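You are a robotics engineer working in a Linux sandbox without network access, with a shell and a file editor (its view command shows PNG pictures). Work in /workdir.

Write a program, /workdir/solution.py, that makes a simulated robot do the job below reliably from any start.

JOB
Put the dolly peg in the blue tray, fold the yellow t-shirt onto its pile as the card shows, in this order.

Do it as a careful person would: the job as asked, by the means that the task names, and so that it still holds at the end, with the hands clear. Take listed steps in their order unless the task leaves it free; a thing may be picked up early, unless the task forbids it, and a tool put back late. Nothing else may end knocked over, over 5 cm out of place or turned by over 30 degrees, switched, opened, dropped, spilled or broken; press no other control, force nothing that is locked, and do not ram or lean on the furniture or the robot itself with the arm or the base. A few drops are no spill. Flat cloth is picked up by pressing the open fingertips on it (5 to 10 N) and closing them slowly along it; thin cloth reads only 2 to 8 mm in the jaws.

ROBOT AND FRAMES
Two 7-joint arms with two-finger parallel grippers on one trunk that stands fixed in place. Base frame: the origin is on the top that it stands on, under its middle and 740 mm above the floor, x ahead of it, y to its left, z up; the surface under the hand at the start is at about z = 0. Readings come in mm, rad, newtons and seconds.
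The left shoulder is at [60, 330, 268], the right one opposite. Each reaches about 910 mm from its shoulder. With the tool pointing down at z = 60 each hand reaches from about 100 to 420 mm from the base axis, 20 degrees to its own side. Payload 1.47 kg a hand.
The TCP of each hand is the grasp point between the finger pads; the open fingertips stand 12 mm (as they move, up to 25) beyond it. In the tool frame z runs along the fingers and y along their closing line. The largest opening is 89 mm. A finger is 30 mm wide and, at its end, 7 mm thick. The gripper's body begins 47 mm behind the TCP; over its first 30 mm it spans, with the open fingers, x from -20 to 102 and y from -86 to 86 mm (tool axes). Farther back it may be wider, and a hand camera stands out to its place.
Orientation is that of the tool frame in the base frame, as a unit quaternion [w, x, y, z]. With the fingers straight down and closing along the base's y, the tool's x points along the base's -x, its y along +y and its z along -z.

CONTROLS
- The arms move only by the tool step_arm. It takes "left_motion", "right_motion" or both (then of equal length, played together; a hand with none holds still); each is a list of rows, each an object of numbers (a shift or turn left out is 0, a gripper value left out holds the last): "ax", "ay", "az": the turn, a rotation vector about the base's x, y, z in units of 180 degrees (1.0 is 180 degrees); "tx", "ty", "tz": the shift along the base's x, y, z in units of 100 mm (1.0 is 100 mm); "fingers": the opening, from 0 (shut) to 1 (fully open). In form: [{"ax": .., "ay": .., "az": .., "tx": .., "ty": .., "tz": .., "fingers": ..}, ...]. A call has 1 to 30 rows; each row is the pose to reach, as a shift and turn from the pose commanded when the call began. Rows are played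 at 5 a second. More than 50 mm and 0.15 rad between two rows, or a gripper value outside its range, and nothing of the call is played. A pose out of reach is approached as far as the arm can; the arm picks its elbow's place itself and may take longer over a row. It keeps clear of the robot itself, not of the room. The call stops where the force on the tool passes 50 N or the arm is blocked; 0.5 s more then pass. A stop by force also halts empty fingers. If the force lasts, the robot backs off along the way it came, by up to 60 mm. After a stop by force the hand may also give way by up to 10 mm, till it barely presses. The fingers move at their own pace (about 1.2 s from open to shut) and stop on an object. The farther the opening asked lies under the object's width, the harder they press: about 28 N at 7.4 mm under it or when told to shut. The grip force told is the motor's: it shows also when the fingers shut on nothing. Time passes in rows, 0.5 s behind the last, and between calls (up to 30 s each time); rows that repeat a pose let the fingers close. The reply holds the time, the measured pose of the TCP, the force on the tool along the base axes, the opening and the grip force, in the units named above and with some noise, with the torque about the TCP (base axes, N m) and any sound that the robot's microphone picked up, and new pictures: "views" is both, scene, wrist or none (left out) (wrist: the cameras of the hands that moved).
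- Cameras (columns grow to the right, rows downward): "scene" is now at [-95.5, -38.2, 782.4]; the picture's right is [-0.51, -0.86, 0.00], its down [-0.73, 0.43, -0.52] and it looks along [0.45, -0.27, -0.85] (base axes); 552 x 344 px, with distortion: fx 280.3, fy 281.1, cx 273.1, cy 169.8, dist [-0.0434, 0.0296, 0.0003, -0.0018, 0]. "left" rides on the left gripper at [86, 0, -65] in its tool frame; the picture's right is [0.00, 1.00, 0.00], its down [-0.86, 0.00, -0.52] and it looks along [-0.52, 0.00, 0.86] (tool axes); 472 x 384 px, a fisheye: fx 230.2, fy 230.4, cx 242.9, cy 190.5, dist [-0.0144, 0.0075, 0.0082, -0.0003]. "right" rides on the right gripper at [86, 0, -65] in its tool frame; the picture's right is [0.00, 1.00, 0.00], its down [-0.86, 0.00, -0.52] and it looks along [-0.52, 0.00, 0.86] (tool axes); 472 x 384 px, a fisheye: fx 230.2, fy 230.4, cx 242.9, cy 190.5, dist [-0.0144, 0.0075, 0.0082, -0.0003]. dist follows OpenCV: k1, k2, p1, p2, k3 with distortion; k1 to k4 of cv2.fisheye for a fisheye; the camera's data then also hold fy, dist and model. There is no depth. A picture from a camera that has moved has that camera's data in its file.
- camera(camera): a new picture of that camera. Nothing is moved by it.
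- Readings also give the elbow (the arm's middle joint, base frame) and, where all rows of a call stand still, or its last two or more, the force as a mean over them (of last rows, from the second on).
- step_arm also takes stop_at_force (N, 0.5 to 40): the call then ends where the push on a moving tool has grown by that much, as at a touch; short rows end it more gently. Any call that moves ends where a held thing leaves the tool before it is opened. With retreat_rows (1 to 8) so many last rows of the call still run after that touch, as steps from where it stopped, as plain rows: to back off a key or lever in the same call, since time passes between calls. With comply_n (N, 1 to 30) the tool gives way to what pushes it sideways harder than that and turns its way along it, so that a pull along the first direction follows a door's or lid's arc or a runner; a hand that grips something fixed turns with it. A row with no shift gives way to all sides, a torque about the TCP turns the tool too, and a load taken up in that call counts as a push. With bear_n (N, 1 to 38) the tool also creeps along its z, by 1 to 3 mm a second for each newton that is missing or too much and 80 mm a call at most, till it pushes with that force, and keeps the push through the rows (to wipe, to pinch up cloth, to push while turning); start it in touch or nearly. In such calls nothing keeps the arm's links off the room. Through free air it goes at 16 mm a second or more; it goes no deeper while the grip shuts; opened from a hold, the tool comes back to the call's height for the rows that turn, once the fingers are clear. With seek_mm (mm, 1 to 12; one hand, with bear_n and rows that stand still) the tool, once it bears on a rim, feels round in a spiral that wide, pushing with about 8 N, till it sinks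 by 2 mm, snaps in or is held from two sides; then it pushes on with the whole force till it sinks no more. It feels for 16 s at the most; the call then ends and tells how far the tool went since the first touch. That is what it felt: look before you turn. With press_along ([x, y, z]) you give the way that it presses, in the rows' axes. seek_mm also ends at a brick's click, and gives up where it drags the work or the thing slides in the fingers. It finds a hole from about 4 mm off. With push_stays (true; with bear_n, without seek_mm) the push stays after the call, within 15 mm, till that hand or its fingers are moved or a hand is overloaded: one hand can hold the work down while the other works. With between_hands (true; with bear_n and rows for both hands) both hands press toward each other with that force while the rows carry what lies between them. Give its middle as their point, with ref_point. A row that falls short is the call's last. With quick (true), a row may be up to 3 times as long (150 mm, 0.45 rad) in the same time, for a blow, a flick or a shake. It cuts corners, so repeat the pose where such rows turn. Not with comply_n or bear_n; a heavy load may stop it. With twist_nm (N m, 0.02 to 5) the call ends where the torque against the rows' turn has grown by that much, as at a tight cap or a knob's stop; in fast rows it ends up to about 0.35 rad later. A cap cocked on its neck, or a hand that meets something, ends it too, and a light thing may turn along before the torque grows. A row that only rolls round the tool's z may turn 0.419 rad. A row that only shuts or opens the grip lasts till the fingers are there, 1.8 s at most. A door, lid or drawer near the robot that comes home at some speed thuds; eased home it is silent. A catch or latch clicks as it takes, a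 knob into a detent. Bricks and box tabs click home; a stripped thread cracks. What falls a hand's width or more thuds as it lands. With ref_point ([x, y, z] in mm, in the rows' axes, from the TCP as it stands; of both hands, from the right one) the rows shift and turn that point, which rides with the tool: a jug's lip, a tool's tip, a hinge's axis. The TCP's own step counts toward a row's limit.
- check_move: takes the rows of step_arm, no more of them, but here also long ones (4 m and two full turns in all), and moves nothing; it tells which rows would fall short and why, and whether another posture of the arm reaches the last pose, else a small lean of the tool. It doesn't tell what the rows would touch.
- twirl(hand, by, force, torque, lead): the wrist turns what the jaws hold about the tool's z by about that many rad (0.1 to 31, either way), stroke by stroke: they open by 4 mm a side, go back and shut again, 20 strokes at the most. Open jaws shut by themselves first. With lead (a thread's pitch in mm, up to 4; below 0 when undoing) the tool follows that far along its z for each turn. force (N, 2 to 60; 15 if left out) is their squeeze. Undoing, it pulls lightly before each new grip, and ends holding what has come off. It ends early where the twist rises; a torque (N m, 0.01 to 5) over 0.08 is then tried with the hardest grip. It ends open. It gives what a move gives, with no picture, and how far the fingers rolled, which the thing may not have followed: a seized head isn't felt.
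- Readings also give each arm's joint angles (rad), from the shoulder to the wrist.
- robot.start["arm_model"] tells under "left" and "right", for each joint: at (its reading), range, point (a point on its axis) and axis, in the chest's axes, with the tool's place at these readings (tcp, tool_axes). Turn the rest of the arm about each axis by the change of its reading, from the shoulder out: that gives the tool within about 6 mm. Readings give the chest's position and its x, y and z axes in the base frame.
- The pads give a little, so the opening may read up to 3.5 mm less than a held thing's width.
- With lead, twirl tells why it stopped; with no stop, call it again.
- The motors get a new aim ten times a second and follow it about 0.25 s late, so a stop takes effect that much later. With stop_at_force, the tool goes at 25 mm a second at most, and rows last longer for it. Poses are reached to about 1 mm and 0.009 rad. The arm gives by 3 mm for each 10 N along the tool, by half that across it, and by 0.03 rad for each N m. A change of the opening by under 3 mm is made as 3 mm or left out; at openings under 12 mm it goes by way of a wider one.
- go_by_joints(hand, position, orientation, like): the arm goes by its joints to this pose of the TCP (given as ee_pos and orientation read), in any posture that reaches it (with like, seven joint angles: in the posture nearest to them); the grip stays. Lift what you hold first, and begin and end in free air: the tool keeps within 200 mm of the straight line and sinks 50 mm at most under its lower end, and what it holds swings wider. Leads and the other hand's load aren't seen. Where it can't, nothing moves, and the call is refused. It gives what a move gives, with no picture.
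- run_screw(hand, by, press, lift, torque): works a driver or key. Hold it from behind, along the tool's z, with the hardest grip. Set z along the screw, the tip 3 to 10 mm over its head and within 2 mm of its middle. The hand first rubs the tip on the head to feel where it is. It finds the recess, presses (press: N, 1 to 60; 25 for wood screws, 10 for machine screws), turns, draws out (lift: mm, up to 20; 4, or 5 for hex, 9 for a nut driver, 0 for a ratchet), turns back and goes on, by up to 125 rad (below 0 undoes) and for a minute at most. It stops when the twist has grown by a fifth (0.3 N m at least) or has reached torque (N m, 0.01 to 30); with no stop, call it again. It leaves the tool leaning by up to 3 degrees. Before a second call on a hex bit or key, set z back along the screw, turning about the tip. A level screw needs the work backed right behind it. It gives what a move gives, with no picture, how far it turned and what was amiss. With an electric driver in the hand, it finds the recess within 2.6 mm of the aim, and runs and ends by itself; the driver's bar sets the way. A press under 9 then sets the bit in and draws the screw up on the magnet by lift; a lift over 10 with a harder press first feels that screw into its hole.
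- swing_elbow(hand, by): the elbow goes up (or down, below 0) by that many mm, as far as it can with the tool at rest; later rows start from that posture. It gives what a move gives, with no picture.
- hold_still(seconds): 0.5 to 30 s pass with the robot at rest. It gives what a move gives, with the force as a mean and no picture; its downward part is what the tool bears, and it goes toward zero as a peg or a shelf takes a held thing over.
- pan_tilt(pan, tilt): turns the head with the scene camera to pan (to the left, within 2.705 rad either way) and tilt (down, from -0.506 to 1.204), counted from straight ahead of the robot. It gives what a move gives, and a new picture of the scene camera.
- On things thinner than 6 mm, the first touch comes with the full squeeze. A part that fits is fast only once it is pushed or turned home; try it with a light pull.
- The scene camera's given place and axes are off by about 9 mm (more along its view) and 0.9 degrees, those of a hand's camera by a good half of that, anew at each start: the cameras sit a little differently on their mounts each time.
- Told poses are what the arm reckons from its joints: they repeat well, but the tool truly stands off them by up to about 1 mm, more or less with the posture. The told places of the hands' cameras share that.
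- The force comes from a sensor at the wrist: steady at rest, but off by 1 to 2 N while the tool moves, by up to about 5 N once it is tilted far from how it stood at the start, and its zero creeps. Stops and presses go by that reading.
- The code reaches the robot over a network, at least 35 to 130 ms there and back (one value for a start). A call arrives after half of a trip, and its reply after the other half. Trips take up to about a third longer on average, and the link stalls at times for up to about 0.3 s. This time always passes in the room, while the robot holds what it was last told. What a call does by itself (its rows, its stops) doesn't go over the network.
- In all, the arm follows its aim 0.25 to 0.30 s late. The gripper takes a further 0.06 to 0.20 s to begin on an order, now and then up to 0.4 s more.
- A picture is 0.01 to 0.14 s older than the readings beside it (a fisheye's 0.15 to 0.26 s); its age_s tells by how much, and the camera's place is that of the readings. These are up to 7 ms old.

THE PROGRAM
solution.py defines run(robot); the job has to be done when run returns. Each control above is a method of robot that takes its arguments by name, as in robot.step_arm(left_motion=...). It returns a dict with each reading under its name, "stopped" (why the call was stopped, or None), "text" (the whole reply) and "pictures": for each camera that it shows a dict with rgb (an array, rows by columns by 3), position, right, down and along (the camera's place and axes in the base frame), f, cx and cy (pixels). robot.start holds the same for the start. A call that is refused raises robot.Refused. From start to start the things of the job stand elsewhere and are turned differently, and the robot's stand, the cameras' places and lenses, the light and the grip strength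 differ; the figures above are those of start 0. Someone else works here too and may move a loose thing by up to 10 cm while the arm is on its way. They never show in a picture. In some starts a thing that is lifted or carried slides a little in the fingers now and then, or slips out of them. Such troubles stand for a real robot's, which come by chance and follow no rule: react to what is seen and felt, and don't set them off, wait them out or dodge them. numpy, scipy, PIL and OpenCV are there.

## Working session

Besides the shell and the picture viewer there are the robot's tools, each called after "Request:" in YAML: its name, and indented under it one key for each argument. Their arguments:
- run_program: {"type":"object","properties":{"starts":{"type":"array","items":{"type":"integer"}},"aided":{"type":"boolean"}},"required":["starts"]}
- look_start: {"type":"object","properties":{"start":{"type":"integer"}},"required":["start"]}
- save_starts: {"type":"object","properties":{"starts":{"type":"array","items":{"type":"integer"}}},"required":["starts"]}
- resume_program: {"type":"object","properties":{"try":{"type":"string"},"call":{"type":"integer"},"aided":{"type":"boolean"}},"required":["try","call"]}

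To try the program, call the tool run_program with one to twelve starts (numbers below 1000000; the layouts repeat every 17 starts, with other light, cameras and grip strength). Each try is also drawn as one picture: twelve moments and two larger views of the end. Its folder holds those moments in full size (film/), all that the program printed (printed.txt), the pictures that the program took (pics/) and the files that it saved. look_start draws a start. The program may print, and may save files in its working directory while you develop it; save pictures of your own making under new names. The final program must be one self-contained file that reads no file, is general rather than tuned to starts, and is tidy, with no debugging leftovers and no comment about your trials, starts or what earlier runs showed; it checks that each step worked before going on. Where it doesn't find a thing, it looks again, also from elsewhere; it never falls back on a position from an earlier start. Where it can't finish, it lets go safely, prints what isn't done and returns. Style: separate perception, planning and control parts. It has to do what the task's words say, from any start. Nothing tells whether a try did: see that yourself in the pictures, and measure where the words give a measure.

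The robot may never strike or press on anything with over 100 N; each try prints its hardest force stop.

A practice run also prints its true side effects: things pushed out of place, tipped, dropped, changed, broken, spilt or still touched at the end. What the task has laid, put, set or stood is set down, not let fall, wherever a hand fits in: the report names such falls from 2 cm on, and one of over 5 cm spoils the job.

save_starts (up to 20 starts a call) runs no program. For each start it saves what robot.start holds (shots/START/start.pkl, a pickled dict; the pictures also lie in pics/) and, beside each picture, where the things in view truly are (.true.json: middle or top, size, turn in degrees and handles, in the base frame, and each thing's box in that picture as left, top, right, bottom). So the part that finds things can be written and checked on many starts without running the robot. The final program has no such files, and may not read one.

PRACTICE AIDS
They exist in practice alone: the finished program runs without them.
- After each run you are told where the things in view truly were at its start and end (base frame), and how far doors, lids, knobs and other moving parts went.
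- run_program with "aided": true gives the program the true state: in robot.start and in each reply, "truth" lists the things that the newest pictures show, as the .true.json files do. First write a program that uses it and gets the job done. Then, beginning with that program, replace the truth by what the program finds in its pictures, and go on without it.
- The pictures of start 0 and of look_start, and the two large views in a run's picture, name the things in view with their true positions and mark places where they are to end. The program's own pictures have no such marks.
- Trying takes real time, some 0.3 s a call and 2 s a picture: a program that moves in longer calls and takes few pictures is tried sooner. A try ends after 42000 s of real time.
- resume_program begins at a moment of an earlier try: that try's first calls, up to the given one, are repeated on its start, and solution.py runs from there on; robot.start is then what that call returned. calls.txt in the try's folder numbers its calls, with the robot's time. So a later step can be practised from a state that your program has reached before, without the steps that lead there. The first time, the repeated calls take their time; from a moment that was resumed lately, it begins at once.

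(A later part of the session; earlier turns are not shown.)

View /workdir/dev/m2.png

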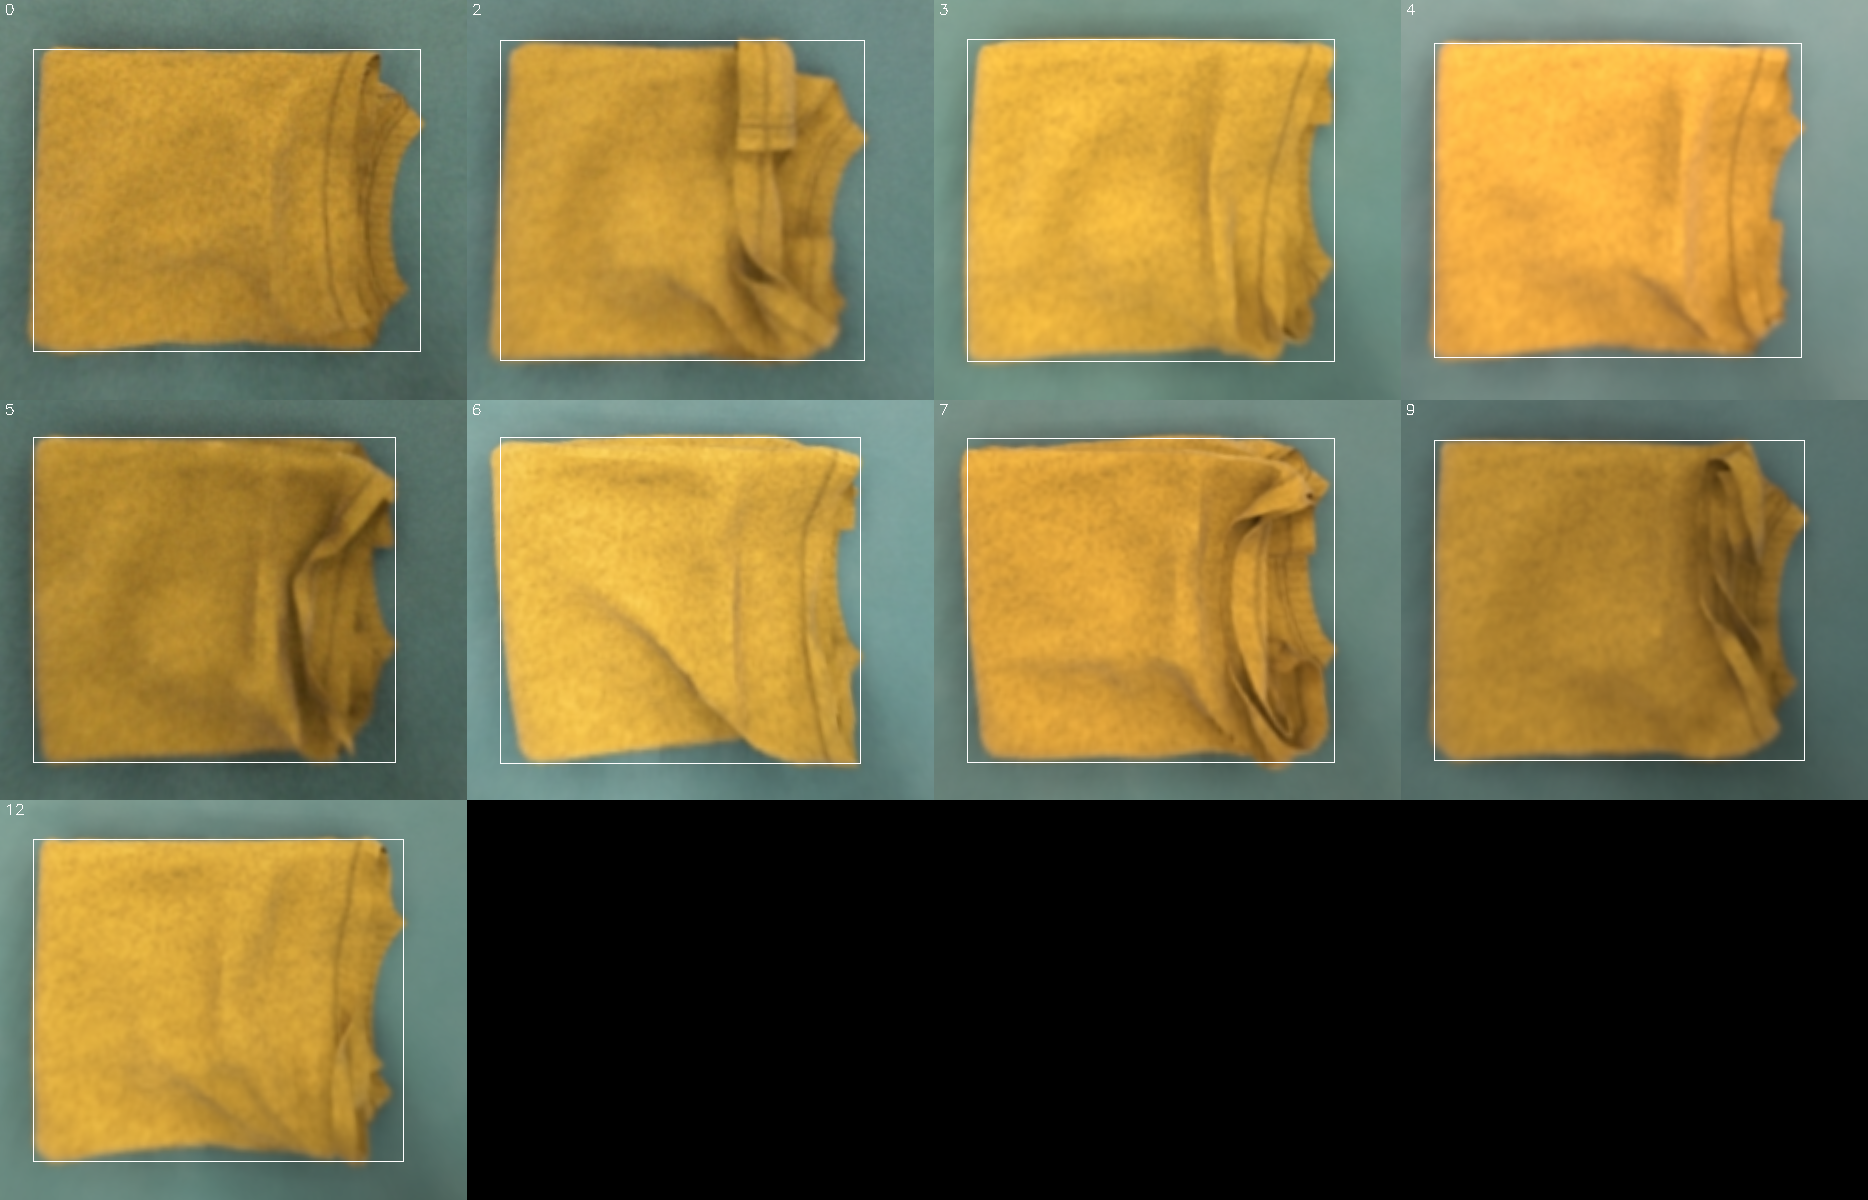

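View /workdir/dev/m1.png

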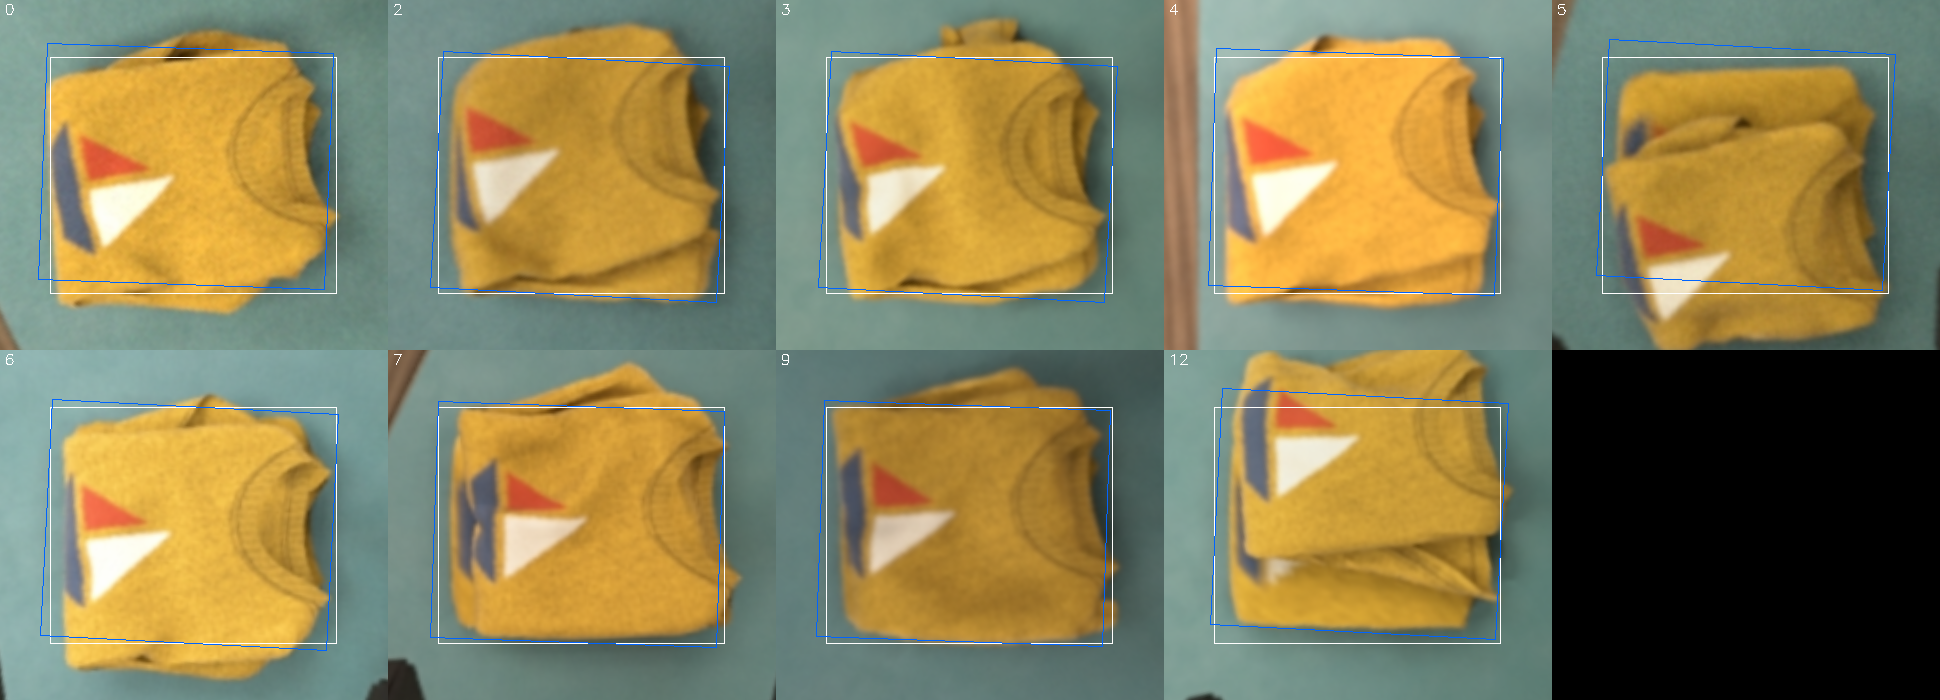

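```bash
cd /workdir/src; cat a_head.py b_percept.py
```

```text
"""Put the dolly peg in the blue tray, then fold the yellow t-shirt onto its pile.

All places are in the bench frame (mm): x runs along the bench from the tray toward the pile,
y toward the bench's free edge, z up from its top. Angles are in degrees about z.
"""
import math
from contextlib import suppress
from dataclasses import dataclass, replace

import cv2
import numpy as np
from scipy.ndimage import gaussian_filter1d
from scipy.optimize import least_squares
from scipy.spatial import cKDTree
from scipy.spatial.transform import Rotation

BENCH = Rotation.from_euler('z', -45, degrees=True)   # turns bench axes into base axes
UP = np.array([0.0, 0.0, 1.0])
HANDS = ('left', 'right')


class Trouble(Exception):
    """A step could not be done."""


class NotSeen(Trouble):
    """A thing could not be made out in a picture."""


class Stopped(Trouble):
    """The robot ended a move early."""


def heading(angle):
    return np.array([math.cos(math.radians(angle)), math.sin(math.radians(angle)), 0.0])


def bearing(vector):
    return math.degrees(math.atan2(vector[1], vector[0]))


def nearest_turn(angle, near, period=360):
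    """The angle, plus whole periods, that is closest to `near`."""
    return near + (angle - near + period / 2) % period - period / 2


def to_bench(vector):
    return BENCH.inv().apply(np.asarray(vector, float))


def tool_frame(reading, hand):
    """Place and rotation of a hand's TCP in the bench frame."""
    w, x, y, z = reading[hand + '_orientation']
    return to_bench(reading[hand + '_ee_pos']), BENCH.inv() * Rotation.from_quat([x, y, z, w])


@dataclass(frozen=True)
class Frame:
    """Axes on the bench top: `along` at the given angle, `across` to the left of it."""
    origin: np.ndarray
    angle: float

    @property
    def along(self):
        return heading(self.angle)

    @property
    def across(self):
        return heading(self.angle + 90)

    def point(self, along, across=0.0, z=0.0):
        return self.origin * [1, 1, 0] + along * self.along + across * self.across + z * UP

    def local(self, points):
        """(along, across) coordinates of bench points."""
        offset = np.asarray(points)[..., :2] - self.origin[:2]
        return np.stack([offset @ self.along[:2], offset @ self.across[:2]], -1)


@dataclass(frozen=True)
class Box:
    """A rectangular thing. Its frame stands in the middle of one short edge and points along it."""
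    frame: Frame
    length: float
    width: float
    top: float = 0.0

    @property
    def middle(self):
        return self.frame.point(self.length / 2)

    @property
    def corners(self):
        return np.array([self.frame.point(along * self.length, across * self.width)
                         for along, across in ((0, -0.5), (1, -0.5), (1, 0.5), (0, 0.5))])

    def distance(self, points):
        """How far bench points lie outside the rectangle (below 0: inside)."""
        excess = np.abs(self.frame.local(points) - [self.length / 2, 0]) - [self.length / 2, self.width / 2]
        return np.linalg.norm(np.maximum(excess, 0), axis=-1) + np.minimum(excess.max(-1), 0)


@dataclass(frozen=True)
class Packet(Box):
    """The folded shirt. Its frame stands in the middle of the folded edge."""
    sides: tuple = ()    # the offsets of its right and left sides, halfway along


@dataclass(frozen=True)
class Shirt:
    """The spread shirt. Its frame stands in the middle of the hem and points to the collar."""
    frame: Frame
    length: float
    width: float
    shoulder: float      # how far from the hem the shoulder lies, at the line where the side is folded


@dataclass(frozen=True)
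class HalfFolded:
    """The shirt with one side folded in. Its frame stands at the hem end of that fold and runs along it."""
    frame: Frame
    hem_corner: np.ndarray
    sleeve_tip: np.ndarray


# ================================================================ perception

MAP_ORIGIN = np.array([-50.0, -250.0])    # the top views cover the bench at 1 mm to a pixel
MAP_SIZE = (1250, 700)
MOUNT_ERROR = np.array([5, 5, 5, 0.01, 0.01, 0.01])    # how far a camera may sit off its told place (mm, rad)
CLOTH_TOP = 2.0


def disc(radius):
    return cv2.getStructuringElement(cv2.MORPH_ELLIPSE, (2 * radius + 1,) * 2)


def grown(mask, by):
    return cv2.dilate(mask.astype(np.uint8), disc(by)) > 0


def opened(mask, by):
    return cv2.morphologyEx(mask.astype(np.uint8), cv2.MORPH_OPEN, disc(by)) > 0


def closed(mask, by):
    return cv2.morphologyEx(mask.astype(np.uint8), cv2.MORPH_CLOSE, disc(by)) > 0


def area(outline):
    return cv2.contourArea(outline.astype(np.float32))


def centre_of(outline):
    moments = cv2.moments(outline.astype(np.float32))
    return np.array([moments['m10'], moments['m01'], 0]) / moments['m00']


def normals_of(outline):
    tangents = np.roll(outline, -4, 0) - np.roll(outline, 4, 0)
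    return tangents[:, ::-1] * [-1, 1] / (np.linalg.norm(tangents, axis=1, keepdims=True) + 1e-9)


class Picture:
    """A picture of a hand's fisheye camera; `mount` corrects the camera's told place and axes."""

    def __init__(self, shot, mount):
        self.shot = shot
        told = to_bench([shot['right'], shot['down'], shot['along']])
        self.position = to_bench(shot['position']) + mount[:3] @ told
        self.axes = Rotation.from_rotvec(mount[3:]).as_matrix() @ told

    def rays(self, points, z):
        """Directions, in the camera's axes, to these points at the height z."""
        return (np.insert(points[..., :2], 2, z, axis=-1) - self.position) @ self.axes.T

    def ground(self, rays, z):
        """Where rays meet the height z."""
        ways = rays @ self.axes
        return self.position[:2] + ways[..., :2] * (z - self.position[2]) / ways[..., 2:]

    def colours(self, points, z):
        """Colours of the points at the height z; black where they are out of view."""
        rays, shot = self.rays(points, z), self.shot
        off_axis = np.hypot(rays[..., 0], rays[..., 1]) + 1e-9
        angle = np.arctan2(off_axis, rays[..., 2])
        scale = angle * np.polyval([*shot['dist'][::-1], 1], angle ** 2) / off_axis
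        columns = np.where(angle < 1.02, shot['f'] * rays[..., 0] * scale + shot['cx'], -9)
        rows = shot['fy'] * rays[..., 1] * scale + shot['cy']
        smooth = cv2.GaussianBlur(shot['rgb'].astype(np.float32), (0, 0), 0.6)
        return cv2.remap(smooth, columns.astype(np.float32), rows.astype(np.float32), cv2.INTER_LINEAR)


class TopView:
    """A picture laid out on the plane at the height z, and sorted by colour."""

    def __init__(self, picture, z):
        self.picture, self.z = picture, z
        grid = np.stack(np.meshgrid(*map(np.arange, MAP_SIZE)), -1) + MAP_ORIGIN
        colours = picture.colours(grid, z) + 1
        red, green, blue = colours.transpose(2, 0, 1)
        teal = (green > 1.12 * red) & (blue > 0.85 * green) & (blue < 1.1 * green) & (green > 50)
        if teal.sum() < 3000:
            raise NotSeen('the bench is not in view')
        bench = np.median(colours[teal], axis=0)
        red, green, blue = (colours / bench).transpose(2, 0, 1)
        self.lit = colours.max(-1) > 0.42 * bench[1]
        self.yellowness = (green - blue) / (green + blue) * self.lit
        self.warmth = (red - green) / (red + green) * self.lit
        self.bench = self.lit & (np.abs(self.yellowness) < 0.07) & (np.abs(self.warmth) < 0.06)
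        self.cool = blue > 0.85 * red
        self.yellow = opened((self.yellowness > 0.3) & (self.warmth > 0.1), 3)
        self.cloth = grown(self.yellow, 5) & (self.yellowness > 0.16)

    @staticmethod
    def outlines(mask, least):
        """Outlines of the mask's patches with at least this area, the largest first."""
        contours = cv2.findContours(mask.astype(np.uint8), cv2.RETR_EXTERNAL, cv2.CHAIN_APPROX_NONE)[0]
        return [gaussian_filter1d(contour[:, 0] + MAP_ORIGIN, 1.5, axis=0, mode='wrap')
                for contour in sorted(contours, key=cv2.contourArea, reverse=True) if cv2.contourArea(contour) >= least]

    @staticmethod
    def region(outline):
        mask = np.zeros(MAP_SIZE[::-1], np.uint8)
        return cv2.fillPoly(mask, [np.rint(outline[:, :2] - MAP_ORIGIN).astype(np.int32)], 1) > 0

    @staticmethod
    def at(mask, points):
        cells = np.clip(np.rint(points[..., :2] - MAP_ORIGIN).astype(int), 0, np.array(MAP_SIZE) - 1)
        return mask[cells[..., 1], cells[..., 0]]

    def hull(self, points):
        """The convex outline round these points."""
        return self.outlines(self.region(cv2.convexHull(points[:, :2].astype(np.float32))[:, 0]), 0)[0]

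    def hidden_by(self, box):
        """The part of the view that a box covers."""
        lid = self.picture.ground(self.picture.rays(box.corners, box.top), self.z)
        return grown(self.region(self.hull(np.vstack([lid, box.corners[:, :2]]))), 8)

    def cloth_near(self, place, least, pile=None):
        """Outline of the piece of yellow cloth that is nearest to a place."""
        mask = self.cloth if pile is None else opened(self.cloth & ~self.hidden_by(pile), 3)
        pieces = self.outlines(mask, least)
        if not pieces:
            raise NotSeen('no yellow cloth is in view')
        return min(pieces, key=lambda piece: np.linalg.norm((centre_of(piece) - place)[:2]))

    def free_edges(self, outline):
        """Which of an outline's points border on something that is seen, so that they are true edges."""
        return self.at(self.lit, outline + 9 * normals_of(outline))

    def whole(self, outline, name):
        if self.free_edges(outline).mean() < 0.95:
            raise NotSeen(f'the {name} is partly hidden')
        return outline

    def print_in(self, outline):
        """Middle of the print on a piece of cloth, or None if it shows none."""
        inside = ~grown(~self.region(outline), 6)
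        rows, columns = np.nonzero(opened(inside & self.lit & ~self.bench & (self.yellowness < 0.12), 4))
        return np.array([*(MAP_ORIGIN + [columns.mean(), rows.mean()]), 0]) if len(rows) > 800 else None


def fit_mount(pictures):
    """The camera's mounting error that brings several pictures of the spread shirt into line."""
    rays = []
    for picture in pictures:
        view = TopView(picture, CLOTH_TOP)
        outline = spread_outline(view)
        rays.append(picture.rays(outline[view.at(view.bench, outline + 9 * normals_of(outline))], CLOTH_TOP))

    def misfit(scaled):
        first, *others = [Picture(picture.shot, scaled * MOUNT_ERROR).ground(seen, CLOTH_TOP)
                          for picture, seen in zip(pictures, rays)]
        points = np.vstack(others)[::3]
        nearest = cKDTree(first).query(points)[1]
        gaps = np.sum((points - first[nearest]) * normals_of(first)[nearest], axis=1)
        return np.r_[np.arcsinh(gaps) / 3, scaled]

    return least_squares(misfit, np.zeros(6), max_nfev=40).x * MOUNT_ERROR


def height_of(pictures, points, z):
    """The true height of a spot that two pictures show at these points of the plane z."""
    gaps = [np.subtract(*[picture.ground(picture.rays(point, z), level) for picture, point in zip(pictures, points)])
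            for level in (z, z + 1)]
    slope = gaps[1] - gaps[0]
    return z - gaps[0] @ slope / (slope @ slope)


def fit_edge(along, across):
    """Offset and slope of the straight line through most of these points."""
    if len(along) < 25:
        raise NotSeen('an edge of the cloth is missing')
    return least_squares(lambda line: line[0] + line[1] * along - across, [np.median(across), 0], loss='soft_l1').x


def side_line(frame, outline, side, start, end):
    """The outline's left (1) or right (-1) edge between two stations, as offset and slope in the frame."""
    along, across = frame.local(outline).T
    chosen = (along > start) & (along < end) & (side * normals_of(outline) @ frame.across[:2] > 0.7)
    return fit_edge(along[chosen], across[chosen])


def end_station(frame, outline, side, low, high):
    """Where the outline's front (1) or rear (-1) end lies, between two offsets across the frame."""
    along, across = frame.local(outline).T
    chosen = (across > low) & (across < high) & (side * normals_of(outline) @ frame.along[:2] > 0.5)
    if chosen.sum() < 5:
        raise NotSeen('an end of the cloth is missing')
    return float(np.median(along[chosen]))


def fit_box(outline, angle, top=0.0, straight=(0.1, 0.85)):
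    """The rectangle that fits an outline which points roughly at this angle; its sides are straight in the given part."""
    frame = Frame(centre_of(outline), angle)
    for _ in range(3):
        along = frame.local(outline)[:, 0]
        stations = along.min() + np.ptp(along) * np.array(straight)
        left, right = (side_line(frame, outline, side, *stations) for side in (1, -1))
        width = left[0] - right[0] + (left[1] - right[1]) * stations.mean()
        frame = Frame(frame.point(0, (left[0] + right[0]) / 2), frame.angle + math.degrees((left[1] + right[1]) / 2))
    rear = end_station(frame, outline, -1, -0.4 * width, 0.4 * width)
    return Box(Frame(frame.point(rear), frame.angle), frame.local(outline)[:, 0].max() - rear, width, top)


def enclosing_box(outline, top):
    (x, y), sides, angle = cv2.minAreaRect(outline.astype(np.float32))
    angle += 90 * (sides[1] > sides[0])
    return Box(Frame(np.array([x, y, 0]) - max(sides) / 2 * heading(angle), angle), max(sides), min(sides), top)


def find_tray(picture):
    view = TopView(picture, 22)
    for outline in view.outlines(opened(closed((view.yellowness < -0.11) & (view.warmth < 0.03), 4), 5), 7000):
        tray = enclosing_box(outline, 30)
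        if 120 < tray.length < 200 and 80 < tray.width < 140:
            return tray
    raise NotSeen('the blue tray is not in view')


def find_peg(picture, z=8.0):
    """The patch of bare wood that has the shape of a dolly peg and lies on the bench, in the tray or on cloth."""
    view = TopView(picture, z)
    pegs = []
    for outline in view.outlines(opened(closed((view.warmth > 0.12) & ~view.cloth, 3), 3), 700):
        peg = enclosing_box(outline, z + 8)
        if (85 < peg.length < 115 and 9 < peg.width < 34 and area(outline) > 0.6 * peg.length * peg.width
                and np.median(view.warmth[view.region(outline)]) > 0.19
                and view.at(view.cool | view.cloth, outline + 10 * normals_of(outline)).mean() > 0.8):
            pegs.append(peg)
    if not pegs:
        raise NotSeen('the dolly peg is not in view')
    return min(pegs, key=lambda peg: abs(peg.length - 100) + abs(peg.width - 16))


def spread_outline(view):
    pieces = view.outlines(view.cloth, 30000)
    if not pieces:
        raise NotSeen('the spread shirt is not in view')
    return pieces[0]


def find_shirt(picture, fold_line):
    """The spread shirt, face up."""
    view = TopView(picture, CLOTH_TOP)
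    outline = view.whole(spread_outline(view), 'shirt')
    mark = view.print_in(outline)
    if mark is None:
        raise NotSeen('the shirt shows no print')
    body = fit_box(outline, bearing(mark - centre_of(outline)), straight=(0.05, 0.5))
    return Shirt(body.frame, body.length, body.width, end_station(body.frame, outline, 1, fold_line, fold_line + 24))


def find_printed(picture, z, near=None):
    """A folded shirt that lies collar side up at the height z, and the middle of its print."""
    view = TopView(picture, z)
    hulls = [hull for hull in map(view.hull, view.outlines(view.cloth, 15000)) if area(hull) < 70000]
    pieces = [(piece, mark) for piece, mark in zip(hulls, map(view.print_in, hulls)) if mark is not None]
    if not pieces:
        raise NotSeen('the pile is not in view')
    piece, mark = pieces[0] if near is None else min(pieces, key=lambda found: np.linalg.norm(found[1] - near))
    return fit_box(piece, bearing(centre_of(piece) - mark), z), mark


def find_half_folded(picture, expected, pile):
    """The shirt, face down with one side folded in, where it lies about as the box `expected`."""
    view = TopView(picture, CLOTH_TOP + 2)
    outline = view.whole(view.cloth_near(expected.middle, 50000, pile), 'shirt')
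    offset, slope = side_line(expected.frame, outline, -1, 40, expected.length - 70)
    frame = Frame(expected.frame.point(0, offset), expected.frame.angle + math.degrees(slope))
    along, across = frame.local(outline).T
    hem = end_station(frame, outline, -1, 20, expected.width)
    offset, slope = side_line(frame, outline, 1, hem + 15, hem + 120)
    far = offset + slope * hem
    corner = frame.point(end_station(frame, outline, -1, far - 50, far - 10), far)
    tip = np.argmax(across)
    return HalfFolded(Frame(frame.point(hem), frame.angle), corner, frame.point(along[tip], across[tip]))


def find_folded(picture, expected, pile):
    """The shirt, folded to a rectangle that lies about as the box `expected`."""
    view = TopView(picture, expected.top)
    outline = view.whole(view.cloth_near(expected.middle, 20000, pile), 'shirt')
    return fit_box(view.hull(outline) if expected.length < 300 else outline, expected.frame.angle, expected.top)


def find_packet(picture, expected, pile):
    """The folded shirt, with the outer bounds of its layers halfway along."""
    view = TopView(picture, expected.top)
    outline = view.whole(view.cloth_near(expected.middle, 20000, pile), 'shirt')
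    box = fit_box(view.hull(outline), expected.frame.angle, expected.top)
    along, across = box.frame.local(outline).T
    midway = across[np.abs(along - 0.55 * box.length) < 20]
    return Packet(box.frame, box.length, box.width, box.top, (midway.min(), midway.max()))
```

```bash
cd /workdir/src; cat c_plan.py d_control.py
```

```text
# ================================================================ planning

LEVEL = np.zeros(3)
ROLL_MARGIN = 17       # the wrist can't roll its camera to within this angle of the arm's base


class P:
    ll, rl, parts, force, se, smax = 15, 0, (0.75, 0.52, 0.32, 0), 8, 1.0, 20
    aa, ag, ab, als, ars, ah = 20, 50, 1, 20, 0, 10
    ca, cg, cb, ch, ct, cs, ci, cl, cy, cw, cscoop = 13, 38, 0, 50, 22, 18, 17, 2, 11, 2, True
    bl, br, reach = 4, 23, 805
    side, sa, sg, sb, so, sz, sl, sr, ss, st = 1, 0.47, 44, 8, 32, 14, 20, 0.92, 22, 4.0
    sp, sh, sc, sx = 15, 100, -10, 6
    cf, ce = 1.0, 0


@dataclass(frozen=True)
class Pose:
    """A hand's pose. The hand's camera sits on the side opposite to `yaw`; the jaws close across it."""
    tip: np.ndarray             # the fingertips' lowest point
    yaw: float
    lean: np.ndarray = None     # where the fingers point off the vertical, as a vector in degrees
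    gap: float = None           # opening of the jaws; None keeps it
    brink: np.ndarray = None    # for a pinch astride a thick edge: the way from the cloth to the bare bench

    def __post_init__(self):
        object.__setattr__(self, 'tip', np.array(self.tip, float))
        object.__setattr__(self, 'lean', LEVEL if self.lean is None else self.lean)

    def moved(self, shift, **changes):
        return replace(self, tip=self.tip + shift, **changes)


@dataclass
class Stroke:
    """One handling of the cloth. For each hand: where it pinches, the legs of its way, and how it lets go."""
    grips: dict
    legs: list
    release: dict
    thickness: dict = None      # the least opening that shows all layers to be held
    inward: np.ndarray = None   # which way a pinch is shifted to take more cloth


def view_of(place, yaw, height):
    """A pose from which the hand's camera sees a place in the clear part of its picture."""
    return Pose(place * [1, 1, 0] + (55 - 0.35 * height) * heading(yaw) + height * UP, yaw)


def far_view_of(place, shoulder, aside=0.0):
    """A pose from which the hand's camera looks straight down on a far place."""
    outward = bearing(place - shoulder)
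    return Pose(Frame(place, outward).point(-45, aside, 270), outward + 180, 28 * heading(outward))


def plan_workspace(tray):
    """Where the shirt is folded: the middle of its hem, clear of the tray and within reach of both hands."""
    frame = Frame(np.array([300.0, 176.0, 0.0]), -15)
    return Frame(frame.point(0) + [max(0.0, frame.local(tray.corners)[:, 0].max() + 24), 0, 0], frame.angle)


def edge_grip(edge, outward, gather, yaw, lean=None):
    """One finger just outside the cloth's edge, the other `gather` mm inside it."""
    gap = gather + 6
    return Pose(edge * [1, 1, 0] + outward * (6 - gap / 2) + UP, yaw, lean, gap)


def scoop(edge, outward, gather, yaw, lean=None):
    """An edge grip that takes all layers: the outer finger slides on the bench."""
    return edge_grip(edge, outward, gather, yaw, lean).moved(4 * UP, brink=outward)


def sweep_off(pose, forward, gap=16, length=45):
    """Opens a little and slides on, so that the pinched edge drops flat behind the fingers."""
    steps = ((1, 0), (2, 0), (4, 0), (0.35 * length, 0), (0.7 * length, 0), (length, 2), (length + 3, 25), (0.5 * length, 80))
    return [pose.moved(forward * ahead + UP * up, gap=gap) for ahead, up in steps]


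def plan_turn_over(shirt, goal, half):
    """Lifts the shirt by one fold line and lays it face down on `goal`, which also brings that side in."""
    frame = shirt.frame
    span = shirt.shoulder - 24 - P.aa
    grips = {'left': Pose(frame.point(P.aa, half + P.als, 3), frame.angle + 270, P.ab * frame.along, gap=P.ag),
             'right': Pose(frame.point(shirt.shoulder - 18, half + P.ars, 4), frame.angle + 360, 8 * frame.along, gap=30)}

    def both(left, angle, extra=0.0, tilt=0.0):
        right = left + span * heading(angle) - extra * heading(angle + 90)
        return Pose(left, angle + 270), Pose(right, angle + 360, tilt * heading(angle + 90))

    start, end = grips['left'].tip, goal.point(P.aa, 22 - half)
    peeled = start - 110 * frame.across - 35 * frame.along + 196 * UP
    hanging = end + 380 * goal.across + 335 * UP
    swung = (peeled + hanging) / 2 * [1, 1, 0] + 30 * goal.across + 340 * UP
    turn = [both(peeled, frame.angle + 10), both(swung, (frame.angle + 10 + goal.angle) / 2), both(hanging, goal.angle - 2)]
    lay = [both(end + ahead * goal.across + height * UP, goal.angle, extra, tilt)
           for ahead, height, extra, tilt in ((280, 205, 0, 0), (110, 75, 8, 0), (30, 28, 14, 4), (0, P.ah, 16, 5))]
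    legs = [dict(zip(HANDS, map(list, zip(*leg)))) for leg in (turn, lay)]
    left, right = lay[-1]
    release = {'left': sweep_off(left, 0 * UP, 30), 'right': sweep_off(right, -goal.across, 30, 15)}
    return Stroke(grips, legs, release, {'left': 2.9, 'right': 2.5}, frame.along)


def plan_side(shirt, width):
    """Folds the far side over, by its hem corner and its sleeve tip, to leave a strip of this width."""
    frame = shirt.frame
    grips, arcs = {}, {}
    for hand, edge, gather, slack, height, tilt in (('left', shirt.hem_corner + 15 * frame.along, 16, P.bl, 16, 20),
                                                    ('right', shirt.sleeve_tip - 5 * frame.along, 20, P.br, 22, 12)):
        grips[hand] = edge_grip(edge, frame.across, gather, frame.angle + 180)
        held = replace(grips[hand], gap=None)
        radius = frame.local(edge)[1] - width - slack
        arcs[hand] = [held.moved(-frame.across * radius * (1 - math.cos(part * math.pi))
                                 + UP * (0.75 * radius * math.sin(part * math.pi) + height * part),
                                 lean=tilt * part * frame.across)
                      for part in (0.3, 0.5, 0.7, 0.86, 1.0)]
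    release = {hand: sweep_off(arc[-1], -frame.across) for hand, arc in arcs.items()}
    return Stroke(grips, [arcs], release, dict.fromkeys(HANDS, 1.2), -frame.across)


def corner_pose(frame, half, shoulders, hand, ahead, height, forward=0.0):
    """A hand that holds an edge `half` off its middle, leaning clear of the other hand, with its camera on the outside."""
    if hand == 'left':
        tip = frame.point(ahead, half, height)
        return Pose(tip, min(frame.angle + 270, bearing(tip - shoulders[hand]) + 360 - ROLL_MARGIN), forward * frame.along - P.ll * frame.across)
    tip = frame.point(ahead, -half, height)
    return Pose(tip, max(frame.angle + 85, bearing(tip - shoulders[hand]) + ROLL_MARGIN), forward * frame.along)


def hem_pose(strip, *place, aside=0.0, spread=0.0):
    return corner_pose(strip.frame, strip.width / 2 - P.ci + spread, *place).moved(aside * strip.frame.across)


def plan_hem_lift(strip, shoulders):
    """Raises the hem by its corners and draws the strip back till its collar end is within reach of both hands."""
    grips = {hand: replace(hem_pose(strip, shoulders, hand, P.ca, 1, P.cb), gap=P.cg, brink=-strip.frame.along if P.cscoop and hand == 'left' else None) for hand in HANDS}
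    collar = strip.frame.point(strip.length, strip.width / 2)
    back = max(0.0, np.linalg.norm((collar - shoulders['left'])[:2]) - P.reach)
    leg = {hand: [hem_pose(strip, shoulders, hand, ahead, height, spread=P.cw) for ahead, height in ((35 - back / 2, 80), (64 - back, 100))]
           for hand in HANDS}
    return Stroke(grips, [leg], {}, dict.fromkeys(HANDS, 3.0), strip.frame.along)


def plan_hem_lay(strip, shoulders, collar, length):
    """Lays the raised hem toward the collar end, now at `collar`, to leave a packet of this length."""
    end = collar - (2 * length - strip.length + 31 + 0.75 * P.ch) + P.ce
    way = ((200, 58), (140, 44), (80, 22), (34, 6), (0, 0))
    leg = {hand: [hem_pose(strip, shoulders, hand, end - short, P.ch + P.cf * above, -P.ct * max(1 - short / 175, 0) * (hand == 'right'),
                           aside=P.cy * max(1 - short / 175, 0), spread=P.cw)
                  for short, above in way] for hand in HANDS}
    return Stroke({}, [leg], {hand: sweep_off(path[-1], strip.frame.along, P.cs, 36) for hand, path in leg.items()})


def plan_stack(packet, pile):
    """Lifts the packet by one of its stiff sides, trails it to the pile, and lays it there on its other face."""
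    frame, side = packet.frame, P.side
    station = P.sa * packet.length
    edge = packet.sides[side > 0]
    grip = scoop(frame.point(station, edge), side * frame.across, P.sg, frame.angle + 270 + 90 * side, -15 * (side < 0) * frame.along)
    hanging = packet.width - P.sg / 2 - 6
    first, last = frame.angle + 90, nearest_turn(pile.frame.angle + 90, 0)
    approach = float(np.clip(last, -25, 12))
    near = Frame(pile.frame.point(station + (pile.length - packet.length) / 2 + P.sx, -packet.width / 2), last)

    def pose(tip, angle, lean=P.sp):
        return Pose(tip, angle + 180 + 90 * side, side * lean * heading(angle))

    def arc(foot, way, degrees, radius):
        return foot + radius * (way * math.cos(math.radians(degrees)) + UP * math.sin(math.radians(degrees)))

    before = near.origin - 100 * heading(approach)
    if side > 0:
        start = grip.tip * [1, 1, 0]
        raised = start + 40 * heading(first - 25)
        trail = [pose(start + 8 * heading(first) + 60 * UP, first, P.sp / 2), pose(raised + P.sh * UP, first - 20),
                 pose((raised + before) / 2 + [0, 20, P.sh], (first - 20 + approach) / 2 - 15), pose(before + (P.sh + 10) * UP, approach)]
        high = pile.top + hanging + P.sc
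        climb = [pose(near.point(-10, 0, high - 42), (approach + last) / 2), pose(near.point(35, 0, high - 6), last),
                 pose(near.point(packet.width - 45, 0, high), last), pose(near.point(packet.width + P.sb, 0, pile.top + hanging + 8), last)]
        foot, way = near.point(packet.width + P.sb, 0, pile.top), -near.along
        lay = [pose(arc(foot, way, degrees, hanging * part), last, P.sp + (P.sl - P.sp) * (1 - degrees / 90))
               for degrees, part in ((78, 0.98), (62, 0.95), (45, P.sr), (25, (1 + P.sr) / 2))]
        lay.append(pose(near.point(P.so, 0, pile.top + P.sz), last, P.sl))
        legs = [trail, climb + lay[:2], lay[2:]]
    else:
        foot, way = frame.point(station, edge + packet.width), near.along
        raised = foot + 55 * heading(first - 35)
        turn = [pose(arc(foot, -frame.across, degrees, hanging * part), first, 0) for degrees, part in ((25, 1), (50, 1), (78, 0.99))]
        turn.append(pose(raised + (hanging - 22) * UP, first - 28))
        trail = [pose((raised + before) / 2 + [0, 10, P.sh], (first - 28 + approach) / 2 - 15), pose(before + (P.sh + 10) * UP, approach)]
        climb = [pose(near.point(-5, 0, hanging + P.sc), last), pose(near.point(45, 0, pile.top + hanging - 32 + P.sc), last),
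                 pose(near.point(105, 0, pile.top + hanging - 62 + P.sc), last)]
        lay = [pose(near.point(140, 0, pile.top + 55), last, P.sl), pose(near.point(packet.width - P.so, 0, pile.top + P.sz), last, P.sl)]
        legs = [turn, trail, climb, lay]
    return Stroke({'right': grip}, [{'right': leg} for leg in legs], {'right': sweep_off(lay[-1], way, P.ss, 40)}, {'right': P.st}, -side * frame.across)


# ================================================================ control

FINGER_REACH = 24      # the nearly shut fingertips stand this far beyond the TCP
FULL_GAP = 89
CALL_ROWS = 13
WRIST_REACH = 633      # farthest that the wrist is sent from the shoulder
WRIST_ROOM = 350       # nearest that a raised wrist is sent to it


class Arm:
    """Kinematics of one arm, in the bench frame."""

    def __init__(self, start, hand):
        model, chest = start['arm_model'][hand], np.array(start['chest position'])
        self.rest = np.array(model['at'])
        self.limits = np.array(model['range'])
        self.points = to_bench(np.array(model['point']) + chest)
        self.axes = to_bench(model['axis'])
        self.tcp = to_bench(np.array(model['tcp']) + chest)
        self.tool = BENCH.inv() * Rotation.from_matrix(np.array(model['tool_axes']).T)
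        self.shoulder = np.append(self.points[0, :2], chest[2])

    def forward(self, joints):
        """TCP, tool rotation and the joints' points and axes at these joint angles."""
        turns = Rotation.from_rotvec(self.axes * (joints - self.rest)[:, None]).as_matrix()
        turn, shift, points, axes = np.eye(3), np.zeros(3), [], []
        for point, axis, own in zip(self.points, self.axes, turns):
            points.append(turn @ point + shift)
            axes.append(turn @ axis)
            shift = shift + turn @ (point - own @ point)
            turn = turn @ own
        return turn @ self.tcp + shift, Rotation.from_matrix(turn) * self.tool, np.array(points), np.array(axes)

    def posture(self, tcp, rotation):
        """Joint angles for a tool frame, with the elbow up."""
        joints = np.array([0.0, 0.2, 0.0, 2.0, 0.0, 0.9, 0.0])
        here = bearing(self.forward(joints)[0] - self.shoulder)
        joints[0] = math.radians(nearest_turn(bearing(tcp - self.shoulder) - here, 0))
        left_over = (self.forward(joints)[1].inv() * rotation).as_rotvec()[2]
        joints[6] = np.clip(left_over, *self.limits[6])
        free = np.arange(7) != 2
        for _ in range(25):
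            place, turn, points, axes = self.forward(joints)
            error = np.r_[(tcp - place) / 300, (rotation * turn.inv()).as_rotvec()]
            jacobian = np.vstack([np.cross(axes, place - points).T / 300, axes.T])[:, free]
            change = np.linalg.solve(jacobian.T @ jacobian + 1e-3 * np.eye(6), jacobian.T @ error)
            joints[free] += change / max(1.0, np.abs(change).max() / 0.4)
            if np.abs(change).max() < 1e-3:
                break
        joints[6] = nearest_turn(joints[6], 0, 2 * math.pi)
        return np.clip(joints, *self.limits.T)

    def frame(self, pose):
        """TCP and rotation for a pose, leaned outward as the reach demands, or inward to keep the elbow off the wall."""
        upright = Rotation.from_euler('yz', [180, pose.yaw], degrees=True)
        wanted = Rotation.from_rotvec(np.radians(np.cross(pose.lean, UP))) * upright
        outward = np.cross(heading(bearing(pose.tip - self.shoulder)), UP)
        extra = 0
        for _ in range(70):
            rotation = Rotation.from_rotvec(math.radians(extra) * outward) * wanted
            x, y, z = rotation.as_matrix().T
            tcp = pose.tip - FINGER_REACH * z + UP * (15 * abs(x[2]) + 7 * abs(y[2]))
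            wrist = tcp - 247 * z - self.shoulder
            radial = wrist - z * (wrist @ z)
            if np.linalg.norm(wrist - 76 * radial / np.linalg.norm(radial)) > WRIST_REACH - 25 * (pose.brink is not None):
                extra += 1
            elif np.linalg.norm(wrist[:2]) < min(WRIST_ROOM, WRIST_ROOM - 60 + 0.6 * pose.tip[2]):
                extra -= 1
            else:
                break
        return tcp, rotation


class Rig:
    """Moves the hands and takes pictures."""

    def __init__(self, robot):
        self.robot = robot
        self.reading = robot.start
        self.arms = {hand: Arm(robot.start, hand) for hand in HANDS}
        self.poses = {}

    def width(self, hand):
        return self.reading[hand + '_width']

    def tip(self, hand):
        tcp, rotation = tool_frame(self.reading, hand)
        return tcp + rotation.apply([0, 0, FINGER_REACH])

    def _call(self, control, **arguments):
        try:
            self.reading = control(**arguments)
        except self.robot.Refused as refusal:
            raise Trouble(f'a move was refused ({refusal})')
        if self.reading['stopped'] and 'left the tool' not in self.reading['stopped']:    # the jaws' width tells of losses
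            raise Stopped(f'a move was stopped ({self.reading["stopped"]})')

    def _rows(self, hand, track):
        here, turned = tool_frame(self.reading, hand)
        rows = []
        for tcp, rotation, gap in track:
            shift = BENCH.apply(tcp - here) / 100
            turn = BENCH.apply((rotation * turned.inv()).as_rotvec()) / math.pi
            rows.append(dict(zip(('tx', 'ty', 'tz', 'ax', 'ay', 'az'), map(float, (*shift, *turn)))))
            if gap is not None:
                rows[-1]['fingers'] = float(gap) / FULL_GAP
        return rows

    def _play(self, tracks, **options):
        """Plays, for each hand, a list of (tcp, rotation, gap)."""
        motions = {hand + '_motion': self._rows(hand, track) for hand, track in tracks.items()}
        self._call(self.robot.step_arm, **motions, **options)

    def _follow(self, tracks):
        """Plays long tracks in several calls, and goes on from where a call ends early."""
        done, count, early = 0, len(next(iter(tracks.values()))), 0
        size = math.ceil(count / math.ceil(count / CALL_ROWS))
        while done < count:
            part = {hand: track[done:done + size] for hand, track in tracks.items()}
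            self._play(part)
            misses = np.max([[np.linalg.norm(row[0] - tool_frame(self.reading, hand)[0]) for row in track]
                             for hand, track in part.items()], axis=0)
            if misses[-1] < 10:
                done += len(misses)
            elif early < 3:
                done, early = done + int(np.argmin(misses)) + (misses.min() < 4), early + 1
            else:
                raise Trouble('a hand could not follow its way')

    def move(self, paths, step=40.0):
        """Takes the hands together through their lists of poses, `step` mm to a row at most."""
        frames = {hand: [tool_frame(self.reading, hand)] + [self.arms[hand].frame(pose) for pose in path]
                  for hand, path in paths.items()}
        tracks = {hand: [] for hand in paths}
        for leg in range(len(next(iter(paths.values())))):
            changes = {hand: (frame[leg + 1][0] - frame[leg][0], (frame[leg + 1][1] * frame[leg][1].inv()).as_rotvec())
                       for hand, frame in frames.items()}
            rows = max(math.ceil(max(np.linalg.norm(shift) / step, np.linalg.norm(turn) / 0.13, 1))
                       for shift, turn in changes.values())
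            for hand, (shift, turn) in changes.items():
                tcp, rotation = frames[hand][leg]
                tracks[hand] += [(tcp + shift * part, Rotation.from_rotvec(turn * part) * rotation, paths[hand][leg].gap)
                                 for part in np.arange(1, rows + 1) / rows]
        self._follow(tracks)
        self.poses.update({hand: path[-1] for hand, path in paths.items()})

    def lower(self, hand, by):
        """Lets a hand down slowly, till it touches."""
        tcp, rotation = tool_frame(self.reading, hand)
        with suppress(Stopped):
            self._play({hand: [(tcp - depth * UP, rotation, None) for depth in np.linspace(0, by, 7)[1:]]}, stop_at_force=3)

    def travel(self, hand, pose):
        """Takes an empty hand through free air to a pose, in a posture with the elbow up."""
        tcp, rotation = self.arms[hand].frame(pose)
        x, y, z, w = (BENCH * rotation).as_quat().tolist()
        self._call(self.robot.go_by_joints, hand=hand, position=BENCH.apply(tcp).tolist(), orientation=[w, x, y, z],
                   like=self.arms[hand].posture(tcp, rotation).tolist())
        self.poses[hand] = pose

    def withdraw(self, hand):
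        """Raises a hand straight up, clear of all things on the bench."""
        tcp, rotation = tool_frame(self.reading, hand)
        if tcp[2] < 130:
            self._follow({hand: [(tcp + rise * UP, rotation, None) for rise in (20, 50, 90)]})

    def photograph(self, hand='right'):
        self._call(self.robot.hold_still, seconds=0.5)
        return self.robot.camera(camera=hand)['pictures'][hand]

    def set_gaps(self, gaps):
        self._play({hand: [(*tool_frame(self.reading, hand), gap)] for hand, gap in gaps.items()})

    def _press(self, tracks):
        self._play(tracks, bear_n=P.force, press_along=[0, 0, -1])

    def _closing_line(self, hand, brink):
        line = tool_frame(self.reading, hand)[1].apply([0, 1, 0])
        return line * np.sign(line @ brink)

    def _thickness_under(self, hand, brink):
        """The height of the cloth that the inner fingertip presses on."""
        corner = 15 * abs(tool_frame(self.reading, hand)[1].apply([1, 0, 0])[2])
        return self.tip(hand)[2] - self._closing_line(hand, brink)[2] * self.width(hand) / 2 - corner - 1

    def _astride(self, hand, brink, step, gap):
        """TCP and rotation that keep, at this opening, one fingertip on the bench and the other `step` mm higher."""
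        tcp, rotation = tool_frame(self.reading, hand)
        if brink is None:
            return tcp, rotation
        line = self._closing_line(hand, brink)
        tilt = min(math.atan2(step, max(gap, 13) + 7), math.radians(P.smax)) + math.asin(line[2])
        turn = Rotation.from_rotvec(np.clip(tilt, -0.145, 0.145) * np.cross(UP, heading(bearing(line))))
        pivot = self.tip(hand) - line * gap / 2 * (self.width(hand) < gap + 3)
        return pivot + turn.apply(tcp - pivot), turn * rotation

    def pinch(self, poses):
        """Presses the open fingertips on the cloth and shuts them along it, step by step."""
        self.move({hand: [pose.moved(35 * UP), pose.moved(3 * UP)] for hand, pose in poses.items()}, step=45)
        self._press({hand: [(*tool_frame(self.reading, hand), pose.gap)] * 4 for hand, pose in poses.items()})
        steps = {hand: self._thickness_under(hand, pose.brink) + P.se for hand, pose in poses.items() if pose.brink is not None}
        for part in (1,) * (0 if not steps else 1 + (max(steps.values()) > 6.5)) + (P.parts if steps else (0.7, 0.4, 0)):
            gaps = {hand: max(13, part * pose.gap) if part else 0 for hand, pose in poses.items()}
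            self._press({hand: [(*self._astride(hand, pose.brink, steps.get(hand), gaps[hand]), gaps[hand])]
                         for hand, pose in poses.items()})
        if max(map(self.width, poses)) > 12:
            self.set_gaps(dict.fromkeys(poses, 0))
```

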